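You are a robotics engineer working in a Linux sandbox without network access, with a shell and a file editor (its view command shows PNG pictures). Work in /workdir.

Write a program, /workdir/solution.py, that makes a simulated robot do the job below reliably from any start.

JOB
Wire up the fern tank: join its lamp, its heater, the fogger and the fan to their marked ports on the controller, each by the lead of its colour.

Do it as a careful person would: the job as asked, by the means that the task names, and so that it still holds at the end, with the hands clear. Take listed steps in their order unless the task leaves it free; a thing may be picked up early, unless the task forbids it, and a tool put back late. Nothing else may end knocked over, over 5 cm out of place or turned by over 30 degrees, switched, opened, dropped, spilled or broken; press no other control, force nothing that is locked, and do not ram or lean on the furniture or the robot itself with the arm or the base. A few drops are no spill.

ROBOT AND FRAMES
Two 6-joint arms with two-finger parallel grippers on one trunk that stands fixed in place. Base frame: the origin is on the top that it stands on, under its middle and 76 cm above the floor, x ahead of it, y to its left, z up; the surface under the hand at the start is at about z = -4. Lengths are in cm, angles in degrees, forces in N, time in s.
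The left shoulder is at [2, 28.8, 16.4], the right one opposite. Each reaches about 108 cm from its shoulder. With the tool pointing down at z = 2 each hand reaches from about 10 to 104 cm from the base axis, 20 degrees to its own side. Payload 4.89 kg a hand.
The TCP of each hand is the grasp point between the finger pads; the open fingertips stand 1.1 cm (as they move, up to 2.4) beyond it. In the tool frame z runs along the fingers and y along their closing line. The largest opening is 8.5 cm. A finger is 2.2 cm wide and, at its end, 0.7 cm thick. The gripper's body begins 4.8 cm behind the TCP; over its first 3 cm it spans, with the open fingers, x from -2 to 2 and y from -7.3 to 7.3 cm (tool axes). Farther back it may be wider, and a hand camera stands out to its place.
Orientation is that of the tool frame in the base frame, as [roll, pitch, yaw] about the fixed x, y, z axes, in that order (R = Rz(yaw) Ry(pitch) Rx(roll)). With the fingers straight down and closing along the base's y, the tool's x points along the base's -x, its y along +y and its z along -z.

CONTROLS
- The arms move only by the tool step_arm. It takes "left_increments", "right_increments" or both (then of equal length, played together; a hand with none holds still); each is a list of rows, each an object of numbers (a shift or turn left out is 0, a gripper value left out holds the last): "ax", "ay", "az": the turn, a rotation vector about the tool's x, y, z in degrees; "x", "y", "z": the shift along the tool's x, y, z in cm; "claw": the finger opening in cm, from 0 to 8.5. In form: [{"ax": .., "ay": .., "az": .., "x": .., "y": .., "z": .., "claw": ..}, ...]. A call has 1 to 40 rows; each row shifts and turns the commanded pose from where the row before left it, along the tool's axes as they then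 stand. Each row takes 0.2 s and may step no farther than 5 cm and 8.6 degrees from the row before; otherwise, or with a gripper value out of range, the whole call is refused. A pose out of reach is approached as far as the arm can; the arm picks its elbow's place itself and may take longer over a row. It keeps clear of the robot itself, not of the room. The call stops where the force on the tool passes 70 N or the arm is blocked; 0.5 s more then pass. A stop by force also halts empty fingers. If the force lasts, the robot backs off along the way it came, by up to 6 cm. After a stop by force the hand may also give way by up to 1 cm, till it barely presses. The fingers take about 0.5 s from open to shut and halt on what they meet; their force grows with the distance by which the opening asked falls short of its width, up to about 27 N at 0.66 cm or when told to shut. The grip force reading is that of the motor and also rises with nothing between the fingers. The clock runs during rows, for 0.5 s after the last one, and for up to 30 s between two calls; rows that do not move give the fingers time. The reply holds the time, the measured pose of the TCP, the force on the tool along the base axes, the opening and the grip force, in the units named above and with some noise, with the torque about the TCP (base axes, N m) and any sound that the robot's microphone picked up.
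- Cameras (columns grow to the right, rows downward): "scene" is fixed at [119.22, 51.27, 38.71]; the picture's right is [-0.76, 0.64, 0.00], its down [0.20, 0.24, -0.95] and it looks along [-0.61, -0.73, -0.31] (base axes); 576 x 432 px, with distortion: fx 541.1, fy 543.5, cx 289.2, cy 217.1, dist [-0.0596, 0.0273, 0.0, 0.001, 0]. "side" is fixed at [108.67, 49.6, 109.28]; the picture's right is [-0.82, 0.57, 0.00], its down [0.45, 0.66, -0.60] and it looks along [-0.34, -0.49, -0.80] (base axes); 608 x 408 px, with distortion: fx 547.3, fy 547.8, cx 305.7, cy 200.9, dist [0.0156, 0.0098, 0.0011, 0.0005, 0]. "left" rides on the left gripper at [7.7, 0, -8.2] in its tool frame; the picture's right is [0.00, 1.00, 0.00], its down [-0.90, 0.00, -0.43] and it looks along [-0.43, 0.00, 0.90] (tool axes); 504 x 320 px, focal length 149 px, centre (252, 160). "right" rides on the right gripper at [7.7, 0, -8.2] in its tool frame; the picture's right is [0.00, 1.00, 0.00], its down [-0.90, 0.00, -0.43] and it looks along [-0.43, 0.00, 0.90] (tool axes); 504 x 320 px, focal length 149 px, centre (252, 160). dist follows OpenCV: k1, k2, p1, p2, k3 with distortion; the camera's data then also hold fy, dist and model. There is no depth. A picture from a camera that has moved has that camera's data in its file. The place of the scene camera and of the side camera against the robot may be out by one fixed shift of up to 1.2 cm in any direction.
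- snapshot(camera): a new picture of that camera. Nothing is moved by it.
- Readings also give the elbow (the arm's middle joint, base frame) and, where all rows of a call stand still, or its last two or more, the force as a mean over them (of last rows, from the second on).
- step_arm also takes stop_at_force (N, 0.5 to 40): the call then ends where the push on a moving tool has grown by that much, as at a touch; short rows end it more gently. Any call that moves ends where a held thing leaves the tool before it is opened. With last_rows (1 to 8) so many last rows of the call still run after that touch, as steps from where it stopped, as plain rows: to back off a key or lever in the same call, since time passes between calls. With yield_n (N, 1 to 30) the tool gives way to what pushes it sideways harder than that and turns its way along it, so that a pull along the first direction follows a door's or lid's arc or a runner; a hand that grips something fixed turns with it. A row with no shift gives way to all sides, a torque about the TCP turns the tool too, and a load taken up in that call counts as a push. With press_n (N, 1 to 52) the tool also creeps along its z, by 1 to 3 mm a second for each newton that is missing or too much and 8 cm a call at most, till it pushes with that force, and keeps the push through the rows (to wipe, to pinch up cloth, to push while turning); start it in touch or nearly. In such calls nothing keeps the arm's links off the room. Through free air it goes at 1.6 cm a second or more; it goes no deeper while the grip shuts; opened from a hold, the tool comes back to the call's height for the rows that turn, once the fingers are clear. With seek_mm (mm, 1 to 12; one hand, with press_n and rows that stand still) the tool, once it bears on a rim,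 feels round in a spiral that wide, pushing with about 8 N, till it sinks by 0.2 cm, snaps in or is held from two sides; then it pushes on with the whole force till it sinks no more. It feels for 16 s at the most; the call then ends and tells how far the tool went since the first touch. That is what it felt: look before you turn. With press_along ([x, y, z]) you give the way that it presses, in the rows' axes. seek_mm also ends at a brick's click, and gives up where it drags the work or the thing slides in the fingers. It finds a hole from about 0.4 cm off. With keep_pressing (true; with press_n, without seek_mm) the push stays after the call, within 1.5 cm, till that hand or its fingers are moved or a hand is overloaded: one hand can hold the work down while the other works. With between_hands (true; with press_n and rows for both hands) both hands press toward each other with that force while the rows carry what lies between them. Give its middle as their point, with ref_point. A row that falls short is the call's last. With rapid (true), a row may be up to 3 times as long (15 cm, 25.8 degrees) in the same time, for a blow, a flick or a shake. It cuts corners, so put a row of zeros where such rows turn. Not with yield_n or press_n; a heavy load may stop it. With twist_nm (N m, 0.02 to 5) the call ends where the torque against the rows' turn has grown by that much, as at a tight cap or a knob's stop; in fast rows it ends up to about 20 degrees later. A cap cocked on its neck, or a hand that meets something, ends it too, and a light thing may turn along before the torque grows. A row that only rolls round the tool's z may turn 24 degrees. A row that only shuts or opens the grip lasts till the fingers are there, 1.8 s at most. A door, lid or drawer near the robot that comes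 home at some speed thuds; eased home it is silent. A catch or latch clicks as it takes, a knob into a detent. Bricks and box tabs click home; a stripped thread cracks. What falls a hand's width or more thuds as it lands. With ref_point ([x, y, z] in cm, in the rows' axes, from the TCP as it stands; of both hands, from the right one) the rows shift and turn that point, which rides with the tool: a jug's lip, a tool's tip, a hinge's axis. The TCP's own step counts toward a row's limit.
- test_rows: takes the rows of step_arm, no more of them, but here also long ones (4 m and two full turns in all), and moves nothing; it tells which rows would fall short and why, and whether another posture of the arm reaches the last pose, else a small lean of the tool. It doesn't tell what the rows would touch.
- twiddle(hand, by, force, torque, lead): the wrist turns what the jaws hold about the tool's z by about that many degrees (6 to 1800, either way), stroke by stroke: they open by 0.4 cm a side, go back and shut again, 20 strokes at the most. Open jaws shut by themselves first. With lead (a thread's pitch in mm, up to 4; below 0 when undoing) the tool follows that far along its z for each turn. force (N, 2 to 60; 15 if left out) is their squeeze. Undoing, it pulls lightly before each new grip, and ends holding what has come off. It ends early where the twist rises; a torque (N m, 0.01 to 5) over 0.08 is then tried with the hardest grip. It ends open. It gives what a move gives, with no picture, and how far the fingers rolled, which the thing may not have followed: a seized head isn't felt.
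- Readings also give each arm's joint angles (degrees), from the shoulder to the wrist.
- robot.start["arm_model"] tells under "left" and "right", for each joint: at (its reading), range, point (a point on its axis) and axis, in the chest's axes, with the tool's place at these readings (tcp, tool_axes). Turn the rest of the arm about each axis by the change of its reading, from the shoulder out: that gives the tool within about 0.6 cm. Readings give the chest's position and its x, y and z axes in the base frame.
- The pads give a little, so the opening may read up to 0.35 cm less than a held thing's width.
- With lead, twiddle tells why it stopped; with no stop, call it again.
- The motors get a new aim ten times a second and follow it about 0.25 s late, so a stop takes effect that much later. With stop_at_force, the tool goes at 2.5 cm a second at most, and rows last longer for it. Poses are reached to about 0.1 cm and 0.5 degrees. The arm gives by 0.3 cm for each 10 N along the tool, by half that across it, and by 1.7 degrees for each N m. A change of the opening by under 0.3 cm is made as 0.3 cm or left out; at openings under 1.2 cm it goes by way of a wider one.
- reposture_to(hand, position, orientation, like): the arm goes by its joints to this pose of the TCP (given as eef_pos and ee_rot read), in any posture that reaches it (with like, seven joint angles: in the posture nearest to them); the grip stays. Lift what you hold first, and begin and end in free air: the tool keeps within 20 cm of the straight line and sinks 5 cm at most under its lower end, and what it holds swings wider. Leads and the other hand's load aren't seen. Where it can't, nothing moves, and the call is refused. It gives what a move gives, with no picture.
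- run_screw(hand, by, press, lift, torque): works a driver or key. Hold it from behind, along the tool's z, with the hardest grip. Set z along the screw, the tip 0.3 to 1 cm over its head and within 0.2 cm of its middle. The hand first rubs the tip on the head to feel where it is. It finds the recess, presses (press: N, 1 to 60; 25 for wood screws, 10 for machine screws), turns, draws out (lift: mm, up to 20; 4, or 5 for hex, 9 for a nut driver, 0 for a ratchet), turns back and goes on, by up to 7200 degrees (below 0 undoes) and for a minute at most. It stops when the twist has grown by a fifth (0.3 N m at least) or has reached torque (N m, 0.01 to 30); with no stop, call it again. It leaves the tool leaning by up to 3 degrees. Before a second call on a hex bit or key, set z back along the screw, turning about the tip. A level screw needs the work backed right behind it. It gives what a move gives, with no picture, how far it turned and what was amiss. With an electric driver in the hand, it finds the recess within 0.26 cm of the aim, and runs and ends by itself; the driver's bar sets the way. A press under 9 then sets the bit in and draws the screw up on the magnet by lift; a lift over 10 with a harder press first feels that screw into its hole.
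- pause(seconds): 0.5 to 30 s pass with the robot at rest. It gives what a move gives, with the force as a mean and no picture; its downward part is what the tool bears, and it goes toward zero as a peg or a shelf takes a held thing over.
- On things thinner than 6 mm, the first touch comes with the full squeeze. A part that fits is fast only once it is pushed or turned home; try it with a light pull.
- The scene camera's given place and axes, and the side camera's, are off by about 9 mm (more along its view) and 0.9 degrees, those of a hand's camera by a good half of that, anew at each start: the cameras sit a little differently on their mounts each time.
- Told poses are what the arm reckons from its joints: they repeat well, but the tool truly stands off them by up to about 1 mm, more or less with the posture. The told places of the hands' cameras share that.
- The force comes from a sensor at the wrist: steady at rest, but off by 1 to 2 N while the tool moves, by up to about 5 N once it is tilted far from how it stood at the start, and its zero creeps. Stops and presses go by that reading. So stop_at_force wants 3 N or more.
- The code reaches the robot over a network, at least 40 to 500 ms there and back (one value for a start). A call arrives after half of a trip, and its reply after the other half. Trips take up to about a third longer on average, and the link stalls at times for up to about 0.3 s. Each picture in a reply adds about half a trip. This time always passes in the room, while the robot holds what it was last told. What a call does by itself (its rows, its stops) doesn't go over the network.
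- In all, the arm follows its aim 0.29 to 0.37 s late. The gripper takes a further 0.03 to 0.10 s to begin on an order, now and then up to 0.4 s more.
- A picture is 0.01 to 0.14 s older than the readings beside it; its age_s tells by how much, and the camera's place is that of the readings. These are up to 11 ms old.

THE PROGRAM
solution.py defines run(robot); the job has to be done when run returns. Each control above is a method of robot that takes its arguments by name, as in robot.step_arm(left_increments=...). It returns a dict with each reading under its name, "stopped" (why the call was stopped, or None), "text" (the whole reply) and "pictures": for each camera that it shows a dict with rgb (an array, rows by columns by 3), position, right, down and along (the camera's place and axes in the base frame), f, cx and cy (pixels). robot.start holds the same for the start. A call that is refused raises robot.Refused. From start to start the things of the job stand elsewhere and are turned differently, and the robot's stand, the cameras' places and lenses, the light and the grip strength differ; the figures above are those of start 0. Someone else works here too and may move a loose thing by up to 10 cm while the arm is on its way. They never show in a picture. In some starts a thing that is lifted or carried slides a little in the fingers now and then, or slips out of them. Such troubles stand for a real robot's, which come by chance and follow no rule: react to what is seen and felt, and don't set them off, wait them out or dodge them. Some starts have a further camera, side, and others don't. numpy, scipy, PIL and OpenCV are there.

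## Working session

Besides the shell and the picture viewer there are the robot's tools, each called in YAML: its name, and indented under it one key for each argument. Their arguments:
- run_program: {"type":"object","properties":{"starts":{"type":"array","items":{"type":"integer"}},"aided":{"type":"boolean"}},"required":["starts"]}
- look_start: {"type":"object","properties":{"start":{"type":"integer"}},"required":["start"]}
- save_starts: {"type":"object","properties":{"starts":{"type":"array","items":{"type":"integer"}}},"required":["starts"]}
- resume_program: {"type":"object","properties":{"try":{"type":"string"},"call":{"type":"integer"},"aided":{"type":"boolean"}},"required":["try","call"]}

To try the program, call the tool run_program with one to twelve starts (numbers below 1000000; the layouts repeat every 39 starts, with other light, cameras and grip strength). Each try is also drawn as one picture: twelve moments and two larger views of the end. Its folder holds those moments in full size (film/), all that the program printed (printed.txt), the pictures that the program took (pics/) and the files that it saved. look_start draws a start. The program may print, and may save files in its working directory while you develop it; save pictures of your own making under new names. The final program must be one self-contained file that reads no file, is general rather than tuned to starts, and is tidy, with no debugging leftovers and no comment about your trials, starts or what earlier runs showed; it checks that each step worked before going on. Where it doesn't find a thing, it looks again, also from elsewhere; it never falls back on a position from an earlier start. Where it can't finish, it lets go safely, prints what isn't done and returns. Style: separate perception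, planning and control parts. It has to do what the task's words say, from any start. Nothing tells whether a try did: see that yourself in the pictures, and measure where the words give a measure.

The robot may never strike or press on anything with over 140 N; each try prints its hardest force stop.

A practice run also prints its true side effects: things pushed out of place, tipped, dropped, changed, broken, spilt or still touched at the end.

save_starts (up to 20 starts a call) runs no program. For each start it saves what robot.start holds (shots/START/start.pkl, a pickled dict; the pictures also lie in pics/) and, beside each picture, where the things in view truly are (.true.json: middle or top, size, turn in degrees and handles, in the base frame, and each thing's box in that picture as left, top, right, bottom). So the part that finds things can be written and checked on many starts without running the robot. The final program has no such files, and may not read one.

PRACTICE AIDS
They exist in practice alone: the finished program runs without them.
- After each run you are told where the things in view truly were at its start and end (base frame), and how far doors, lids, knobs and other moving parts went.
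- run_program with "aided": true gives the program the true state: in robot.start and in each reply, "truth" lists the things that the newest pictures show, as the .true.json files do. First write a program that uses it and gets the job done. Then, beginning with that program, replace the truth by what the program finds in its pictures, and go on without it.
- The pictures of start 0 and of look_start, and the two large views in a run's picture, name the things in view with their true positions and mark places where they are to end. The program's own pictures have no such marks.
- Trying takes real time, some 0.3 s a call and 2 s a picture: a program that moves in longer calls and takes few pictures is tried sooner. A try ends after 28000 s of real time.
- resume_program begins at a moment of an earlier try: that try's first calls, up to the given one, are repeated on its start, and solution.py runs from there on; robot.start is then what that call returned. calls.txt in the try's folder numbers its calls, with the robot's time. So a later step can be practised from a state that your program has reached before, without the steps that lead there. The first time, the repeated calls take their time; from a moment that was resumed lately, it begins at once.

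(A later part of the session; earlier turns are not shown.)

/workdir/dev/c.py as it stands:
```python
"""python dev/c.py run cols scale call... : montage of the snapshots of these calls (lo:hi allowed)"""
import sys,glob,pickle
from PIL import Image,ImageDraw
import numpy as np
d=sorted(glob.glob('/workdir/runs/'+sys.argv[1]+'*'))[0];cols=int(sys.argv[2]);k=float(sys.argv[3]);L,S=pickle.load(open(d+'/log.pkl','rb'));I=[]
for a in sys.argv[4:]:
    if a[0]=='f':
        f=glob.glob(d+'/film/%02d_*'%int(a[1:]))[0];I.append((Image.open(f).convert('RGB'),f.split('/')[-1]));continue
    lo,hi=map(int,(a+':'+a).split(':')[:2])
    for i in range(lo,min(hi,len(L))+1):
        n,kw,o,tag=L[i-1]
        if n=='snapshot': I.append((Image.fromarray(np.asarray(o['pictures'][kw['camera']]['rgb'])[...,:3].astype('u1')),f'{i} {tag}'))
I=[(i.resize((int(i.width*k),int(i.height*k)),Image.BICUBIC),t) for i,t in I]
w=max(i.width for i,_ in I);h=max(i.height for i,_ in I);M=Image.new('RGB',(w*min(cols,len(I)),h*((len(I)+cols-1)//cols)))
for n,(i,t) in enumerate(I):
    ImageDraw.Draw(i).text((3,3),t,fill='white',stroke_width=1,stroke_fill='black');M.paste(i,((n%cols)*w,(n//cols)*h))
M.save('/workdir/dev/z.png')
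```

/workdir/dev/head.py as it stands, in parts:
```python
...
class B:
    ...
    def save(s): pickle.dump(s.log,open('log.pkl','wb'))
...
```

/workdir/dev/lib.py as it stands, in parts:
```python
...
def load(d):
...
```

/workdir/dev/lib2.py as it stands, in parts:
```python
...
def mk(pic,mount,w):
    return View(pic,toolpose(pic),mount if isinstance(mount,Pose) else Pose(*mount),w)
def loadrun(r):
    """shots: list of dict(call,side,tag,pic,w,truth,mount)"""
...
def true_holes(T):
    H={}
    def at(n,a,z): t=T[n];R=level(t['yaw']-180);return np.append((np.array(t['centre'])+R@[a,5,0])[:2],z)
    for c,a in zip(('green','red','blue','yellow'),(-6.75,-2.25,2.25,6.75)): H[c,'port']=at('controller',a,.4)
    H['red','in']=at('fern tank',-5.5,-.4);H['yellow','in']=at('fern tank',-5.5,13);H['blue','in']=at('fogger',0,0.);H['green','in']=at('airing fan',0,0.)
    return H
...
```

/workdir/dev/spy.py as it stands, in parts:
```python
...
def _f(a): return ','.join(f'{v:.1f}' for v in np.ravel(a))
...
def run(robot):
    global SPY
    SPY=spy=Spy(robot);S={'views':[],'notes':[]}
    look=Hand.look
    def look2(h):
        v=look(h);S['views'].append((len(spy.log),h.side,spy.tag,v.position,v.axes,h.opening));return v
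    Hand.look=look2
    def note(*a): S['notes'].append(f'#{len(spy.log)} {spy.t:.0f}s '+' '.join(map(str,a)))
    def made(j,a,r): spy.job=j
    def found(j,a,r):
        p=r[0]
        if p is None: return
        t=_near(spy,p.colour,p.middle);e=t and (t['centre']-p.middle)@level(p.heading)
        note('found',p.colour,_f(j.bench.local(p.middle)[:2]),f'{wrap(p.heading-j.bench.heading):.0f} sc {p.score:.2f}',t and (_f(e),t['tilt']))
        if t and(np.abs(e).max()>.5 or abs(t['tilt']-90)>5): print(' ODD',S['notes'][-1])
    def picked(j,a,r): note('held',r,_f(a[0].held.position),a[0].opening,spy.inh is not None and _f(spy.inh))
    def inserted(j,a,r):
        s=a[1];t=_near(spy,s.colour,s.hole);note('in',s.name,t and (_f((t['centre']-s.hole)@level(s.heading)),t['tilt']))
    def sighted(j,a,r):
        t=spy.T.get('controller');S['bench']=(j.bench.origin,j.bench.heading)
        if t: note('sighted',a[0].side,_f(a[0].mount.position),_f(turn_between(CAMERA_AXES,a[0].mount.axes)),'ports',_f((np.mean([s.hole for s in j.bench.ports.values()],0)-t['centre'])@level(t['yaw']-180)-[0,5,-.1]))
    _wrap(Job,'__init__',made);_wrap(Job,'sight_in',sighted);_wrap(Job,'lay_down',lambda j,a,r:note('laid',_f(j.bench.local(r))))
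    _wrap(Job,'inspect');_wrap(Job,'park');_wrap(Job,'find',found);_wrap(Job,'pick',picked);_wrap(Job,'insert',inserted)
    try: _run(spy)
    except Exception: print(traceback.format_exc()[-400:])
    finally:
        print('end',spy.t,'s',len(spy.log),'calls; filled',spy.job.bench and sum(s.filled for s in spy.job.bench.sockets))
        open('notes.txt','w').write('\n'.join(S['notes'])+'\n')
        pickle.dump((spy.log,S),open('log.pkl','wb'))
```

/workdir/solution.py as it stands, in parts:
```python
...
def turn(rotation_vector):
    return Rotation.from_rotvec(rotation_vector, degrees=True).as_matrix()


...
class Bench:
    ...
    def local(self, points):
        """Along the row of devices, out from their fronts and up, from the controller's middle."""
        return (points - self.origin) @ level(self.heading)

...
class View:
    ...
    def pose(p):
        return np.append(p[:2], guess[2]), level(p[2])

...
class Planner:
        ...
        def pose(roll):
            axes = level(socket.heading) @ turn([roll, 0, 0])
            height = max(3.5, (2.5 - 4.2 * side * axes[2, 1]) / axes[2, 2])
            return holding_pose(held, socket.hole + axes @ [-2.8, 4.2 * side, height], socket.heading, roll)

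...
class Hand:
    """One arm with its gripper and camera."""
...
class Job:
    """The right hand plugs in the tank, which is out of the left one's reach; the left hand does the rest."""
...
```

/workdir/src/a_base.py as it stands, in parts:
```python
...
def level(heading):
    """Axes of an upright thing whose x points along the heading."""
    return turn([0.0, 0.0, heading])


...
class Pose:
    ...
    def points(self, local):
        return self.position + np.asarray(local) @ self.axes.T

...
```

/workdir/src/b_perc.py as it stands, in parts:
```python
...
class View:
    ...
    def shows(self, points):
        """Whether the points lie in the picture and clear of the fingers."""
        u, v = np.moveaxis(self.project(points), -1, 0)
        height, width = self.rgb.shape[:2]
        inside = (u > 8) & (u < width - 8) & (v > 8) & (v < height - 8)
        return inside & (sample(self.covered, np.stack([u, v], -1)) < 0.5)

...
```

```bash
cd /workdir; python - <<'E'
from PIL import Image,ImageDraw
import glob
I=[]
for n in (6,13,4,19):
    i=Image.open(glob.glob(f'runs/027_start{n}/film/11_*')[0]).convert('RGB');w,h=i.size
    i=i.crop((0,int(h*.35),w,int(h*.95))).resize((800,int(800*h*.6/w)),Image.BICUBIC);ImageDraw.Draw(i).text((3,3),str(n),fill='white');I.append(i)
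M=Image.new('RGB',(1600,I[0].height*2))
for k,i in enumerate(I): M.paste(i,(k%2*800,k//2*I[0].height))
M.save('dev/z.png')
E
grep -h sighted runs/027*/notes.txt; cat runs/027_start19/notes.txt | sed -n 9,18p
```

```text
#19 28s sighted left 7.8,-0.2,-8.8 -0.3,-0.1,0.5 ports -0.1,0.1,-0.3
#44 85s sighted right 7.8,-0.1,-6.3 -0.4,-0.0,0.3 ports -0.1,-0.0,-0.0
#19 25s sighted left 7.7,0.2,-8.5 -0.0,0.4,-0.4 ports 0.1,0.1,-0.2
#44 78s sighted right 7.8,0.1,-7.8 -0.9,0.2,-0.0 ports -0.0,-0.0,-0.0
#19 26s sighted left 7.1,0.5,-7.8 -0.4,0.0,-0.1 ports -0.0,0.2,-0.1
#44 79s sighted right 7.7,-0.3,-8.5 0.2,-0.2,-0.2 ports 0.0,0.1,0.1
#19 25s sighted left 7.9,0.1,-8.0 -0.3,-0.1,0.2 ports -0.0,0.2,-0.1
#44 80s sighted right 7.6,-0.0,-8.3 -0.3,0.1,-0.5 ports 0.2,0.1,-0.0
#19 25s sighted left 7.7,-0.0,-8.4 -0.2,-0.2,0.0 ports -0.1,-0.0,-0.1
#40 72s sighted right 7.3,-0.4,-8.8 -0.2,-0.2,0.6 ports 0.1,0.0,-0.1
#19 25s sighted left 7.8,-0.1,-9.0 -0.0,0.0,-0.4 ports 0.1,0.1,-0.0
#44 80s sighted right 7.8,0.0,-7.8 -0.1,-0.3,-0.5 ports 0.0,0.1,-0.0
#91 163s found yellow -20.6,8.9 -161 sc 0.64 ('0.1,0.1,0.1', 90)
#98 175s held True 0.2,-0.0,2.3 1.29 0.2,-0.0,-0.0,0.7
#108 194s in controller's lamp port ('-1.2,-0.0,0.1', 90)
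#112 199s found red -25.4,14.8 -172 sc 0.74 ('0.1,0.2,0.1', 90)
#119 211s held True 0.2,0.0,2.3 1.29 0.2,0.0,0.0,-0.0
#129 230s in controller's heater port ('-1.2,-0.1,0.1', 90)
#133 235s found green -36.0,10.5 -179 sc 0.85 ('0.0,0.2,0.1', 90)
#140 247s held True 0.2,0.0,2.4 1.31 0.2,0.0,0.1,-0.1
#148 265s laid -42.0,13.0,-2.3
#152 270s found green -11.8,12.6 -48 sc 0.84 ('0.1,-0.2,0.1', 90)
```

View /workdir/dev/z.png

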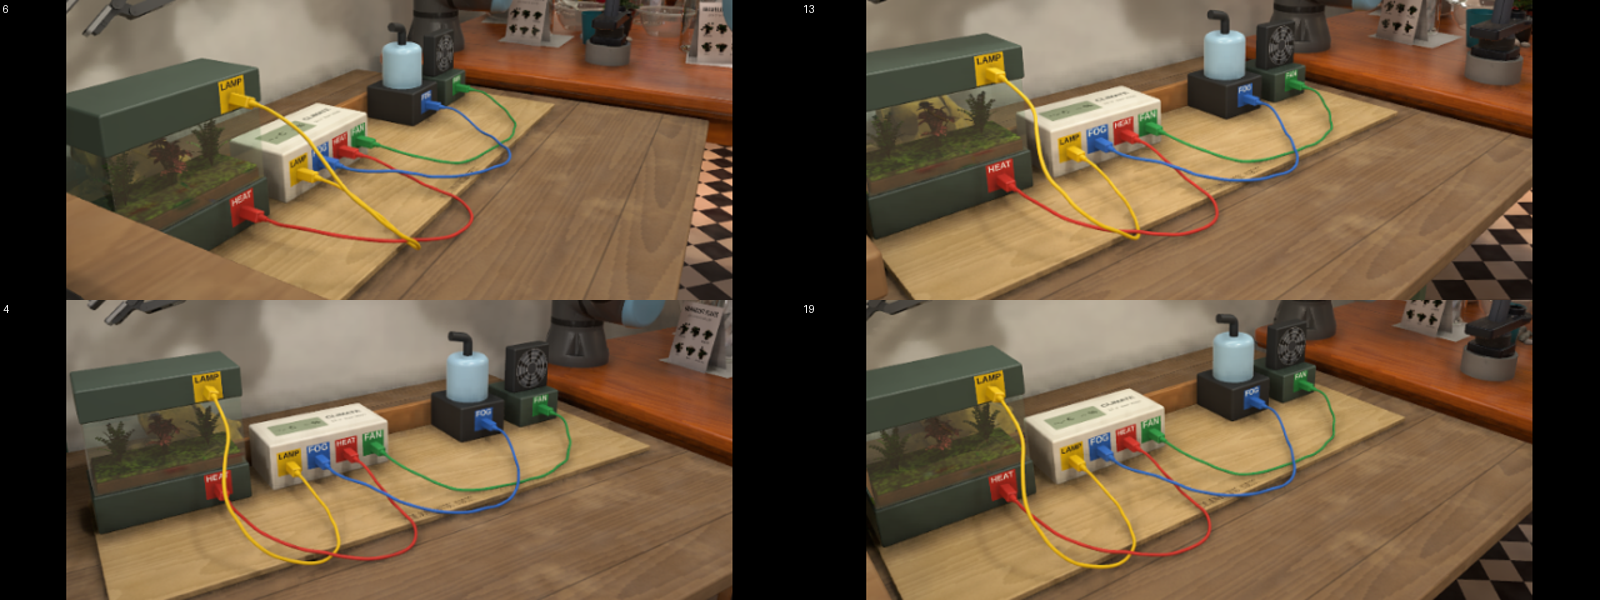

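```bash
cd /workdir; python dev/c.py 027_start6 2 1.3 257:266; cat > dev/cov.py <<'E'
exec(open('/workdir/dev/lib2.py').read())
for r in [d.split('/')[-1] for a in sys.argv[1:] for d in sorted(glob.glob('/workdir/runs/'+a+'*'))]:
    S,T=loadrun(r);H=true_holes(T);ax=level(T['controller']['yaw']-270)[:,0];V=[mk(e['pic'],e['mount'],e['w']) for e in S if e['tag']=='inspect']
    print(r,len(V),{c[0]+k[0]:[int(np.linalg.norm(h-v.position)) for v in V if v.shows(h) and np.linalg.norm(h-v.position)<32 and (h-v.position)@ax>.45*np.linalg.norm(h-v.position)] for (c,k),h in H.items()})
E
python dev/cov.py 027_start6 027_start13
```

```text
027_start6 4 {'gp': [24, 30], 'rp': [25, 23, 29], 'bp': [28, 22, 28], 'yp': [30, 23, 28], 'ri': [27, 31], 'yi': [25], 'bi': [28], 'gi': []}
027_start13 4 {'gp': [24, 30], 'rp': [26, 22, 28], 'bp': [28, 22, 28], 'yp': [30, 23, 28], 'ri': [27, 31], 'yi': [25], 'bi': [27], 'gi': []}
```

View /workdir/dev/z.png

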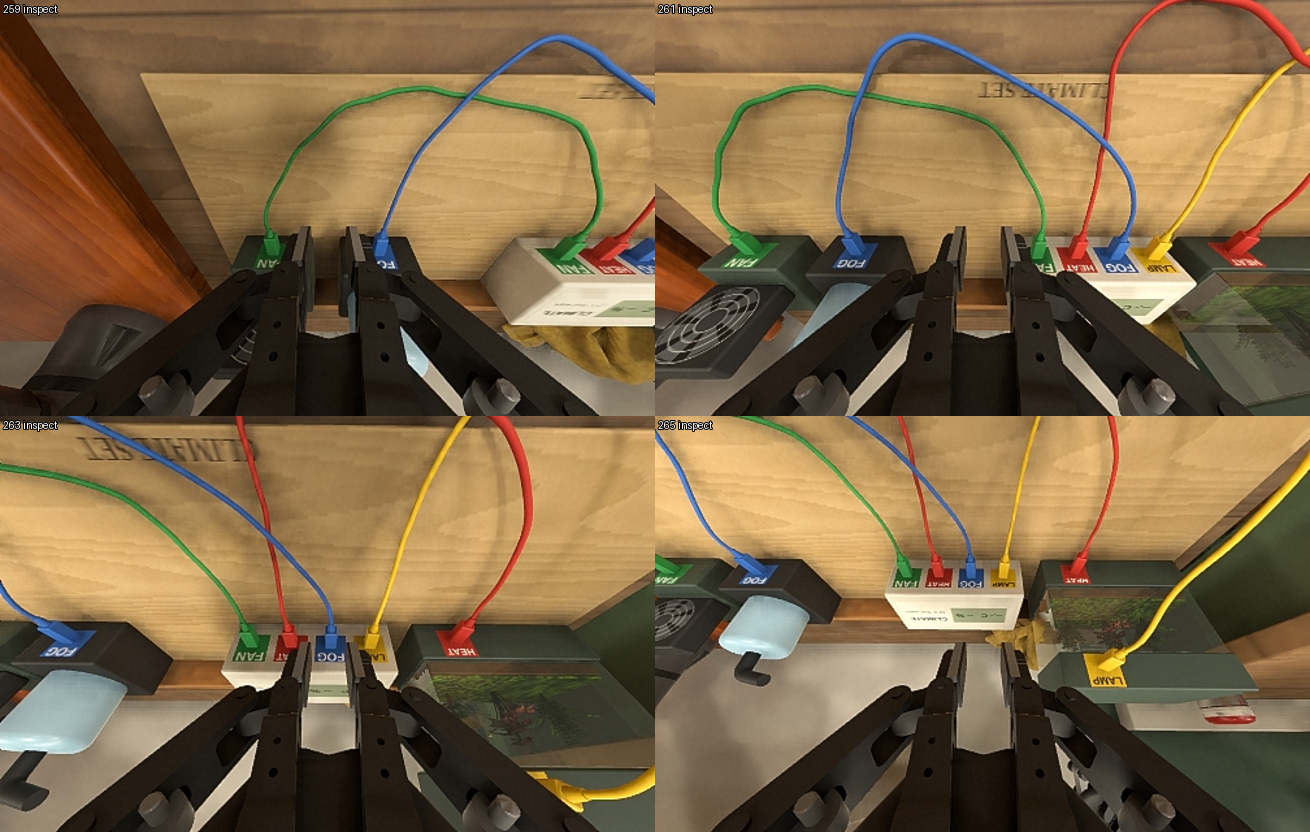

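```bash
cd /workdir; sed -i 's/INSPECTION_STATIONS = .*/INSPECTION_STATIONS = [(-30, 9, 8, 0, 12), (-17, 9, 8, 0, 12), (2, 8, 8, 0, 25), (4, 9, 17, 0, 35)]/' src/c_plan.py; cat > dev/aim.py <<'E'
exec(open('/workdir/dev/lib2.py').read())
R={}
for d in [d for a in sys.argv[1:] for d in sorted(glob.glob('/workdir/runs/'+a+'*'))]:
    L,S=pickle.load(open(d+'/log.pkl','rb'));T={};hd=S['bench'][1]-90;out=[]
    end=[t for n,k,o,tag in L[-14:] for t in o.get('truth',[]) if 'barrel' in t['name']]
    first=True
    for i,(n,k,o,tag) in enumerate(L):
        if tag!='insert': first=True
        if n=='step_arm' and tag=='insert' and k.get('stop_at_force',0)>10 and first:
            first=False;h='left' if 'left_increments' in k else 'right';p=L[i-1][2]
            P=Pose(np.array(p[h+'_eef_pos']),Rotation.from_euler('xyz',p[h+'_ee_rot'],degrees=True).as_matrix());c=P.points([.25,0,2.3])
            t=min([t for t in p['truth'] if 'barrel' in t['name']],key=lambda t:np.linalg.norm(t['centre']-c))
            e=min([u for u in end if u['name']==t['name']],key=lambda u:np.linalg.norm(u['centre']-c))
            v=(np.array(t['centre'])-e['centre'])@level(hd)
            if np.linalg.norm(v)>4: continue
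            ax=(P.axes@np.array([-.5,0,.866]))@level(hd);ok=o.get('heard')=='snap'
            R.setdefault(h+(' lamp' if c[2]>8 else ''),[]).append([*v,np.degrees(ax[1]),np.degrees(ax[2]),abs(t['tilt']-90),ok]);out.append(f"{v[1]:+.1f}{v[2]:+.1f}{' ' if ok else '*'}")
    print(d[-11:],*out)
for k,a in R.items(): a=np.array(a);print(k,len(a),a.mean(0),a.std(0))
E
python dev/aim.py 023 024_start[123] 024_start5 027
```

```text
/023_start0 -0.0+0.0  -0.0+0.0  -0.1+0.0  -0.1+0.1  -0.0+0.1  -0.0+0.0  -0.0+0.0  +0.0+0.0 
023_start11 -0.0+0.1  +0.1+0.2  -0.1-0.1  -0.0+0.0  -0.0-0.1  -0.1+0.0  -0.1-0.1  +0.0+0.0 
023_start15 +0.0-0.1  -0.0+0.0  +0.1+0.1  +0.1+0.1  -0.0+0.1  -0.0+0.1  -0.0+0.0  +0.0+0.0 
/023_start2 +0.1-0.1  -0.1+0.0  -0.1-0.1  -0.1+0.0  +0.0+0.0  +0.1-0.1  -0.1-0.1  +0.0+0.0 
024_start12 -0.1+0.0  -0.1+0.1  -0.1+0.2  +0.0+0.0  -0.1+0.1  -0.2+0.0  -0.1+0.1  +0.0+0.0 
024_start16 +0.1-0.1  +0.2-0.1  -0.2+0.1  -0.1+0.0  -0.2+0.1  -0.1+0.0  -0.1+0.0  +0.0+0.0 
024_start26 +0.0+0.0  +0.0+0.1  +0.0+0.0  +0.1-0.1  +0.1+0.0  +0.0+0.0  +0.0+0.0  +0.0+0.0 
/024_start3 -0.1-0.2  -0.1+0.2  +0.1+0.0  +0.1-0.1  +0.1-0.1  -0.2+0.0* +0.1-0.1  +0.1-0.1  +0.0+0.0 
/024_start5 -0.1+0.0  -0.1+0.2  +0.0-0.1  +0.0+0.0  +0.0-0.1  -0.1+0.0  -0.1+0.0  +0.0+0.0 
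027_start13 -0.0-0.1  -0.1-0.1  -0.1-0.1  -0.1-0.1  -0.2-0.2  -0.1-0.2  -0.1-0.1  +0.0+0.0 
027_start19 +0.0+0.0  -0.0+0.1  +0.0-0.1* +0.0-0.1* +0.0-0.2* +0.0-0.1  -0.1+0.0  +0.0+0.0 
027_start27 +0.0+0.1  +0.0+0.1  -0.1+0.0  -0.1+0.0  -0.1+0.0  -0.1+0.0  -0.1+0.0  +0.0+0.0 
027_start31 +0.1+0.0  +0.1+0.1  -0.0-0.1  -0.0-0.1  -0.1-0.1  -0.1-0.1  -0.1+0.0  +0.0+0.0 
/027_start4 -0.0+0.0  +0.1+0.0  -0.0+0.0  -0.0+0.0  -0.1+0.0  -0.0+0.0  -0.0+0.0  +0.0+0.0 
/027_start6 -0.0+0.0  +0.1+0.2  -0.0-0.1  +0.1-0.1  -0.0+0.0  -0.0+0.0  -0.0-0.1  -0.0-0.1*
right 15 [ -1.79   0.    -0.03   5.41 -27.89   0.27   1.  ] [0.16 0.05 0.08 3.65 0.87 0.77 0.  ]
right lamp 15 [ -1.91   0.01   0.07   8.31 -27.13   1.13   1.  ] [0.14 0.08 0.1  3.62 1.   1.09 0.  ]
left 91 [ -1.6   -0.03  -0.02   0.23 -28.68   0.86   0.95] [0.7  0.08 0.07 1.04 0.25 1.25 0.23]
```

```bash
cd /workdir; cat > dev/fault.py <<'E'

# ---- fault injection (development only) ----
_run2=run
def run(robot):
    rng=np.random.default_rng(int(abs(robot.start['left_eef_pos'][0]*100+robot.start['right_eef_pos'][1]*1000))+SEED)
    step=Hand.step
    def step2(h,rows,**k):
        if h.holds_plug and not k and len(rows)>3 and 'x' in rows[0] and rng.random()<P_DROP:
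            step(h,rows[:rng.integers(2,len(rows)+1)]);print(f' DROP #{len(SPY.log)}',SPY.tag,h.colour,_f(h.planner.bench.local(h.pose.position)))
            held,h.held=h.held,None;step(h,[{'claw':2.2}]);step(h,[{'claw':0.}]);h.held=held
            return 'the held thing left the tool'
        return step(h,rows,**k)
    Hand.step=step2
    pick=Job.pick
    def pick2(j,h,plug,views):
        if rng.random()<P_MOVE:
            d=rng.uniform(-7,7,3)*[1,.3,0];plug.middle=plug.middle+d;print(' FAKE MOVE',plug.colour,_f(d))
        r=pick(j,h,plug,views)
        if rng.random()<P_SLIDE:
            d=rng.normal(0,[.35,0,.3,6]);h.held=Pose(h.held.points(d[:3]),h.held.axes@turn([0,d[3],0]));print(' FAKE SLIDE',plug.colour,_f(d))
        return r
    Job.pick=pick2
    con=Job.connect;done=set()
    def con2(j,s,near):
        if s.name in DEV and s.name not in done:
            done.add(s.name);s.hole=s.hole+level(j.bench.heading)@DEV[s.name];print(' FAKE DEVICE',s.name)
        return con(j,s,near)
    Job.connect=con2
    _run2(robot)
E
cat > dev/mkf <<'E'
#!/bin/bash
cd /workdir; (cat src/[a-e]_*.py dev/spy.py; echo "$1"; cat dev/fault.py) > solution.py
E
chmod +x dev/mkf; sed -i "s/_wrap(Job,'inspect');/_wrap(Job,'inspect');_wrap(Job,'aim');_wrap(Job,'draw_out');/" dev/spy.py; dev/mkf "SEED=0;P_DROP=.08;P_MOVE=.05;P_SLIDE=0;DEV={}"
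```

```text
(no output)
```

run_program:
  starts: [7,9,10,14]
  aided: true

```text
start 7: the program ran to its end; ended at 906 s after 568 calls; force stops 0; side effects: none; picture: runs/028_start7/film.png
truly, at the start (base frame, cm): blue lead middle [66.9, -17.7, -2.7]; blue barrel plug middle [92.9, -17.4, -2.3], turned 62.0 degrees; blue barrel plug middle [40.8, -18.0, -2.3], turned -69.0 degrees; yellow lead middle [70.9, -14.2, -2.7]; yellow barrel plug middle [96.9, -13.9, -2.3], turned 76.0 degrees; yellow barrel plug middle [44.8, -14.6, -2.3], turned -65.0 degrees; green lead middle [66.8, -10.8, -2.7]; green barrel plug middle [92.9, -10.6, -2.3], turned 84.0 degrees; green barrel plug middle [40.7, -11.2, -2.3], turned -60.0 degrees; red lead middle [70.7, -7.4, -2.7]; red barrel plug middle [96.8, -7.1, -2.3], turned 84.0 degrees; red barrel plug middle [44.7, -7.8, -2.3], turned -41.0 degrees; fogger middle [49.2, -26.7, 6.0], turned 178.0 degrees; airing fan middle [36.5, -27.3, 3.9], turned -179.0 degrees; climate set board middle [68.9, -18.9, -1.2], turned -179.0 degrees; controller middle [77.0, -26.8, 0.5], turned -179.0 degrees
truly, at the end (base frame, cm): blue lead middle [63.5, -8.9, -1.9]; blue barrel plug middle [79.3, -20.5, 0.4], turned -45.0 degrees; blue barrel plug middle [49.4, -20.7, 0.0], turned 25.0 degrees; yellow lead middle [87.5, -5.3, -2.5]; yellow barrel plug middle [100.6, -14.8, -2.3], turned 151.0 degrees; yellow barrel plug middle [83.8, -20.4, 0.4], turned 179.0 degrees; green lead middle [53.3, -10.0, -1.5]; green barrel plug middle [70.3, -20.6, 0.4], turned 54.0 degrees; green barrel plug middle [36.5, -21.0, 0.0], turned 155.0 degrees; red lead middle [79.8, -8.3, -1.3]; red barrel plug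 middle [94.7, -16.4, -0.4], turned -7.0 degrees; red barrel plug middle [74.8, -20.5, 0.4], turned 112.0 degrees; fern tank middle [99.7, -23.2, 6.5], turned 176.0 degrees; dial middle [125.0, -41.0, 16.8], turned to 0.0 degrees (shut 0.0, open 355.0); kitchen timer middle [125.0, -41.0, 13.7], turned -180.0 degrees; yellow t-shirt middle [92.9, -46.0, -0.8], its own corners (two of the hem, then the upper outer ends) [[92.5, -38.1, -3.9], [93.3, -45.3, -3.9], [83.1, -50.9, -3.9], [100.6, -40.5, -3.9]], the middle of its top edge [90.7, -54.4, -3.5], 20% lying open
truly, parts that move: kitchen scale tare button slides from 0 (shut) to 2 (open) mm: -0 at the start, -0 to -0 on the way, -0 at the end; dial turns from 0 (shut) to 355 (open) degrees: 0 at the start, 0 to 0 on the way, 0 at the end
114 find   leant
Taking the yellow lead again: the right arm was stopped: None.
 ! #121 pick   leant
Taking the yellow lead again: the right arm was stopped: None.
 ! #122 find   leant
Taking the yellow lead again: the right arm was stopped: None.
 ! #129 pick   leant
Taking the yellow lead again: the right arm was stopped: None.
 ! #130 find   leant
Taking the yellow lead again: the right arm was stopped: None.
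 DROP #145 pick yellow -18.2,9.5,3.9
Taking the yellow lead again: the left arm was stopped: the held thing left the tool.
 DROP #197 pick green -34.8,10.7,4.3
Taking the green lead again: the left arm was stopped: the held thing left the tool.
 DROP #232 aim green -3.9,6.4,6.0
Taking the green lead again: the left arm was stopped: the held thing left the tool.
 ! #244 pick  row 6 (left hand): the force on the tool changed by as much  
Taking the green lead again: the fingers missed the plug.
 ODD #259 447s found green -2.6,3.3 -66 sc 0.76 ('-0.2,-0.0,0.2', 84)
 SLID #265 pick -0.1,0.0,0.3,5.6
Taking the green lead again: the plug needs a better grasp.
 ! #266 lay_down pop  
Taking the green lead again: the plug is no longer where it lay.
Taking the green lead again: the plug is no longer where it lay.
Taking the green lead again: the plug is no longer where it lay.
Taking the green lead again: the plug is no longer where it lay.
 DROP #414 aim green -36.3,6.0,5.2
Taking the green lead again: the left arm was stopped: the held thing left the tool.
 ODD #467 746s found green -2.0,16.3 144 sc 0.52 ('-1.5,-0.0,0.1', 90)
 SLID #479 pick 1.7,-0.1,0.0,-0.1
Taking the green lead again: the plug has slid in the fingers.
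 DROP #502 aim green -7.5,6.2,5.9
 ! #503 aim thud  
Taking the green lead again: the left arm was stopped: the held thing left the tool.
 ! #538 pick   leant
Taking the yellow lead again: the right arm was stopped: None.
 ! #539 find   leant
Taking the yellow lead again: the right arm was stopped: None.
 ! #546 pick   leant
Taking the yellow lead again: the right arm was stopped: None.
 ! #547 find   leant
Taking the yellow lead again: the right arm was stopped: None.
 ! #554 pick   leant
Taking the yellow lead again: the right arm was stopped: None.
 ! #555 find   leant
Taking the yellow lead again: the right arm was stopped: None.
 ! #564 pick   leant
Taking the yellow lead again: the right arm was stopped: None.
 ! #565 park   leant
Stopped: the right arm was stopped: None.
Not done: no plug in the lamp.
end 905.8 s 568 calls; filled 7

start 9: the program ran to its end; ended at 573 s after 361 calls; force stops 0; side effects: none; picture: runs/028_start9/film.png
truly, at the start (base frame, cm): blue lead middle [66.9, -16.9, -2.7]; blue barrel plug middle [92.9, -16.7, -2.3], turned 24.0 degrees; blue barrel plug middle [40.8, -17.1, -2.3], turned -60.0 degrees; yellow lead middle [70.9, -13.4, -2.7]; yellow barrel plug middle [96.9, -13.3, -2.3], turned 64.0 degrees; yellow barrel plug middle [44.8, -13.7, -2.3], turned -51.0 degrees; green lead middle [66.8, -10.1, -2.7]; green barrel plug middle [92.9, -9.9, -2.3], turned 80.0 degrees; green barrel plug middle [40.7, -10.3, -2.3], turned -13.0 degrees; red lead middle [70.8, -6.7, -2.7]; red barrel plug middle [96.8, -6.5, -2.3], turned 83.0 degrees; red barrel plug middle [44.7, -6.9, -2.3], turned 7.0 degrees; fogger middle [49.1, -25.6, 6.0], turned 178.0 degrees; airing fan middle [36.4, -26.4,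 3.9], turned -180.0 degrees; climate set board middle [68.9, -18.1, -1.2], turned -180.0 degrees; controller middle [76.9, -26.0, 0.5], turned -180.0 degrees
truly, at the end (base frame, cm): blue lead middle [64.2, -7.9, -1.6]; blue barrel plug middle [79.2, -19.7, 0.4], turned -180.0 degrees; blue barrel plug middle [49.4, -19.7, 0.0], turned 178.0 degrees; yellow lead middle [90.5, -7.3, 2.9]; yellow barrel plug middle [93.9, -19.5, 13.3], turned -4.0 degrees; yellow barrel plug middle [83.7, -19.6, 0.4], turned 172.0 degrees; green lead middle [53.9, -9.0, -1.8]; green barrel plug middle [70.2, -19.7, 0.3], turned -83.0 degrees; green barrel plug middle [36.4, -20.0, 0.0], turned -170.0 degrees; red lead middle [82.7, -6.7, -1.8]; red barrel plug middle [93.9, -19.5, -0.4], turned -1.0 degrees; red barrel plug middle [74.7, -19.7, 0.4], turned 129.0 degrees; fern tank middle [99.5, -25.9, 6.5], turned -180.0 degrees; dial middle [125.0, -41.0, 16.8], turned to 0.0 degrees (shut 0.0, open 355.0); kitchen timer middle [125.0, -41.0, 13.7], turned -180.0 degrees; yellow t-shirt middle [92.9, -46.0, -0.8], its own corners (two of the hem, then the upper outer ends) [[92.5, -38.1, -3.9], [93.3, -45.3, -3.9], [83.1, -50.9, -3.9], [100.6, -40.5, -3.9]], the middle of its top edge [90.7, -54.4, -3.5], 20% lying open
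truly, parts that move: kitchen scale tare button slides from 0 (shut) to 2 (open) mm: -0 at the start, -0 to -0 on the way, -0 at the end; dial turns from 0 (shut) to 355 (open) degrees: 0 at the start, 0 to 0 on the way, 0 at the end
 DROP #56 insert red 16.5,5.0,1.7
Taking the red lead again: the right arm was stopped: the held thing left the tool.
 ODD #64 101s found red 20.4,5.0 -55 sc 0.70 ('-0.1,0.0,0.2', 82)
 SLID #70 pick -0.2,0.1,0.2,7.0
Taking the red lead again: the plug needs a better grasp.
 DROP #86 pick red 21.2,13.3,4.2
Taking the red lead again: the right arm was stopped: the held thing left the tool.
 SLID #100 pick 0.6,0.0,0.0,0.4
Taking the red lead again: the plug needs a better grasp.
 SLID #159 pick 0.5,-0.0,0.1,-0.0
Taking the yellow lead again: the plug needs a better grasp.
 ! #237 insert  row 11 (left hand): the force on the tool changed by as much 
 ! #238 insert snap  
 DROP #255 draw_out blue -42.3,11.4,11.4
 ! #256 draw_out thud  
Taking the blue lead again: the left arm was stopped: the held thing left the tool.
 DROP #290 aim blue 1.6,6.1,5.8
Taking the blue lead again: the left arm was stopped: the held thing left the tool.
 ! #329 insert  row 6 (left hand): the force on the tool changed by as much  
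 ! #330 insert snap  
All four leads are plugged in at both ends.
end 572.5 s 361 calls; filled 8

start 10: the program ran to its end; ended at 514 s after 320 calls; force stops 0; side effects: none; picture: runs/028_start10/film.png
truly, at the start (base frame, cm): blue lead middle [65.9, -16.9, -2.7]; blue barrel plug middle [92.0, -18.1, -2.3], turned -94.0 degrees; blue barrel plug middle [39.9, -15.8, -2.3], turned 81.0 degrees; yellow lead middle [70.1, -13.7, -2.7]; yellow barrel plug middle [96.1, -14.9, -2.3], turned -95.0 degrees; yellow barrel plug middle [44.0, -12.6, -2.3], turned 81.0 degrees; green lead middle [66.2, -10.1, -2.7]; green barrel plug middle [92.3, -11.3, -2.3], turned -96.0 degrees; green barrel plug middle [40.2, -9.0, -2.3], turned 82.0 degrees; red lead middle [70.4, -6.9, -2.7]; red barrel plug middle [96.4, -8.1, -2.3], turned -96.0 degrees; red barrel plug middle [44.3, -5.8, -2.3], turned 81.0 degrees; fogger middle [48.0, -24.9, 6.0], turned 173.0 degrees; airing fan middle [35.1, -24.8, 3.9], turned 177.0 degrees; climate set board middle [67.9, -18.2, -1.2], turned 177.0 degrees; controller middle [75.5, -26.6, 0.5], turned 177.0 degrees
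truly, at the end (base frame, cm): blue lead middle [63.4, -7.5, -1.6]; blue barrel plug middle [78.0, -20.3, 0.4], turned 178.0 degrees; blue barrel plug middle [48.6, -18.5, 0.0], turned 176.0 degrees; yellow lead middle [89.6, -8.4, 2.9]; yellow barrel plug middle [92.8, -20.6, 13.4], turned -5.0 degrees; yellow barrel plug middle [82.5, -20.5, 0.4], turned 175.0 degrees; green lead middle [53.0, -8.3, -1.4]; green barrel plug middle [69.0, -19.9, 0.4], turned 141.0 degrees; green barrel plug middle [35.3, -18.4, 0.0], turned -72.0 degrees; red lead middle [82.1, -7.5, -1.9]; red barrel plug middle [92.7, -20.8, -0.4], turned -3.0 degrees; red barrel plug middle [73.5, -20.1, 0.3], turned 60.0 degrees; fern tank middle [98.0, -27.4, 6.5], turned 178.0 degrees; dial middle [125.0, -41.0, 16.8], turned to 0.0 degrees (shut 0.0, open 355.0); kitchen timer middle [125.0, -41.0, 13.7], turned -180.0 degrees; yellow t-shirt middle [92.9, -46.0, -0.8], its own corners (two of the hem, then the upper outer ends) [[92.5, -38.1, -3.9], [93.3, -45.3, -3.9], [83.1, -50.9, -3.9], [100.6, -40.5, -3.9]], the middle of its top edge [90.7, -54.4, -3.5], 20% lying open
truly, parts that move: dial turns from 0 (shut) to 355 (open) degrees: 0 at the start, 0 to 0 on the way, 0 at the end
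 FAKE MOVE red 5.7,-0.7,0.0
 ! #45 pick   leant
Taking the red lead again: the right arm was stopped: None.
 ! #46 find   leant
Taking the red lead again: the right arm was stopped: None.
 ! #83 insert  row 17 (right hand): the force on the tool changed by as muc 
 ! #84 insert snap  
 FAKE MOVE red 1.5,0.1,0.0
 DROP #145 lay_down green -42.7,20.5,12.8
 ! #146 lay_down thud  
Taking the green lead again: the left arm was stopped: the held thing left the tool.
 SLID #199 lay_down -0.0,-0.1,0.0,3.8
 DROP #217 aim blue -0.3,5.8,6.2
Taking the blue lead again: the left arm was stopped: the held thing left the tool.
 ODD #225 378s found blue 0.5,4.1 -67 sc 0.84 ('0.0,0.2,0.1', 82)
 DROP #251 aim blue -32.2,6.8,5.0
Taking the blue lead again: the left arm was stopped: the held thing left the tool.
 DROP #268 aim blue -24.6,6.4,5.7
Taking the blue lead again: the left arm was stopped: the held thing left the tool.
 FAKE MOVE green -3.7,2.0,-0.0
All four leads are plugged in at both ends.
end 514.1 s 320 calls; filled 8

start 14: the program ran to its end; ended at 157 s after 83 calls; force stops 0; side effects: none; picture: runs/028_start14/film.png
truly, at the start (base frame, cm): blue lead middle [67.5, -17.1, -2.7]; blue barrel plug middle [93.5, -17.5, -2.3], turned -47.0 degrees; blue barrel plug middle [41.4, -16.8, -2.3], turned -8.0 degrees; yellow lead middle [71.6, -13.7, -2.7]; yellow barrel plug middle [97.6, -14.1, -2.3], turned -6.0 degrees; yellow barrel plug middle [45.4, -13.4, -2.3], turned 35.0 degrees; green lead middle [67.5, -10.3, -2.7]; green barrel plug middle [93.6, -10.7, -2.3], turned 37.0 degrees; green barrel plug middle [41.5, -10.0, -2.3], turned 72.0 degrees; red lead middle [71.6, -7.0, -2.7]; red barrel plug middle [97.7, -7.3, -2.3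], turned 75.0 degrees; red barrel plug middle [45.5, -6.6, -2.3], turned 65.0 degrees; fogger middle [49.5, -25.7, 6.0], turned 178.0 degrees; airing fan middle [36.9, -25.9, 3.9], turned 179.0 degrees; climate set board middle [69.5, -18.4, -1.2], turned 179.0 degrees; controller middle [77.4, -26.5, 0.5], turned 179.0 degrees
truly, at the end (base frame, cm): blue lead middle [67.4, -17.2, -2.7]; blue barrel plug middle [93.5, -17.5, -2.3], turned -29.0 degrees; blue barrel plug middle [41.4, -16.8, -2.4], turned -9.0 degrees; yellow lead middle [71.7, -13.7, -2.7]; yellow barrel plug middle [97.8, -13.6, -2.3], turned -13.0 degrees; yellow barrel plug middle [45.5, -13.4, -2.3], turned 149.0 degrees; green lead middle [67.6, -10.3, -2.7]; green barrel plug middle [93.7, -10.7, -2.3], turned 115.0 degrees; green barrel plug middle [41.5, -10.0, -2.3], turned -126.0 degrees; red lead middle [78.5, -8.5, -2.4]; red barrel plug middle [104.2, -12.2, -2.2], turned 176.0 degrees; red barrel plug middle [52.7, -6.5, -2.3], turned -88.0 degrees; fern tank middle [100.2, -26.7, 6.5], turned 179.0 degrees; dial middle [125.0, -41.0, 16.8], turned to 0.0 degrees (shut 0.0, open 355.0); kitchen timer middle [125.0, -41.0, 13.7], turned -180.0 degrees; yellow t-shirt middle [92.9, -46.0, -0.8], its own corners (two of the hem, then the upper outer ends) [[92.5, -38.1, -3.9], [93.3, -45.3, -3.9], [83.1, -50.9, -3.9], [100.6, -40.5, -3.9]], the middle of its top edge [90.7, -54.4, -3.5], 20% lying open
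truly, parts that move: kitchen scale tare button slides from 0 (shut) to 2 (open) mm: -0 at the start, -0 to -0 on the way, -0 at the end; dial turns from 0 (shut) to 355 (open) degrees: 0 at the start, 0 to 0 on the way, 0 at the end
 DROP #56 insert red 16.3,4.6,1.9
Taking the red lead again: the right arm was stopped: the held thing left the tool.
 ODD #64 118s found red 20.2,4.6 -57 sc 0.71 ('-0.3,-0.0,0.2', 81)
 SLID #74 pick -0.3,-0.0,0.3,9.0
Taking the red lead again: the plug needs a better grasp.
 ! #77 lay_down   leant
 ! #78   row 5 (right hand): the arm was blocked (forearm on somethin leant
 ! #79    leant
 ! #80    leant
Stopped: the right arm was stopped: None.
Not done: no plug in the controller's lamp port, the controller's heater port, the controller's fogger port, the controller's fan port, the lamp, the heater, the fogger, the fan.
end 156.5 s 83 calls; filled 0
```

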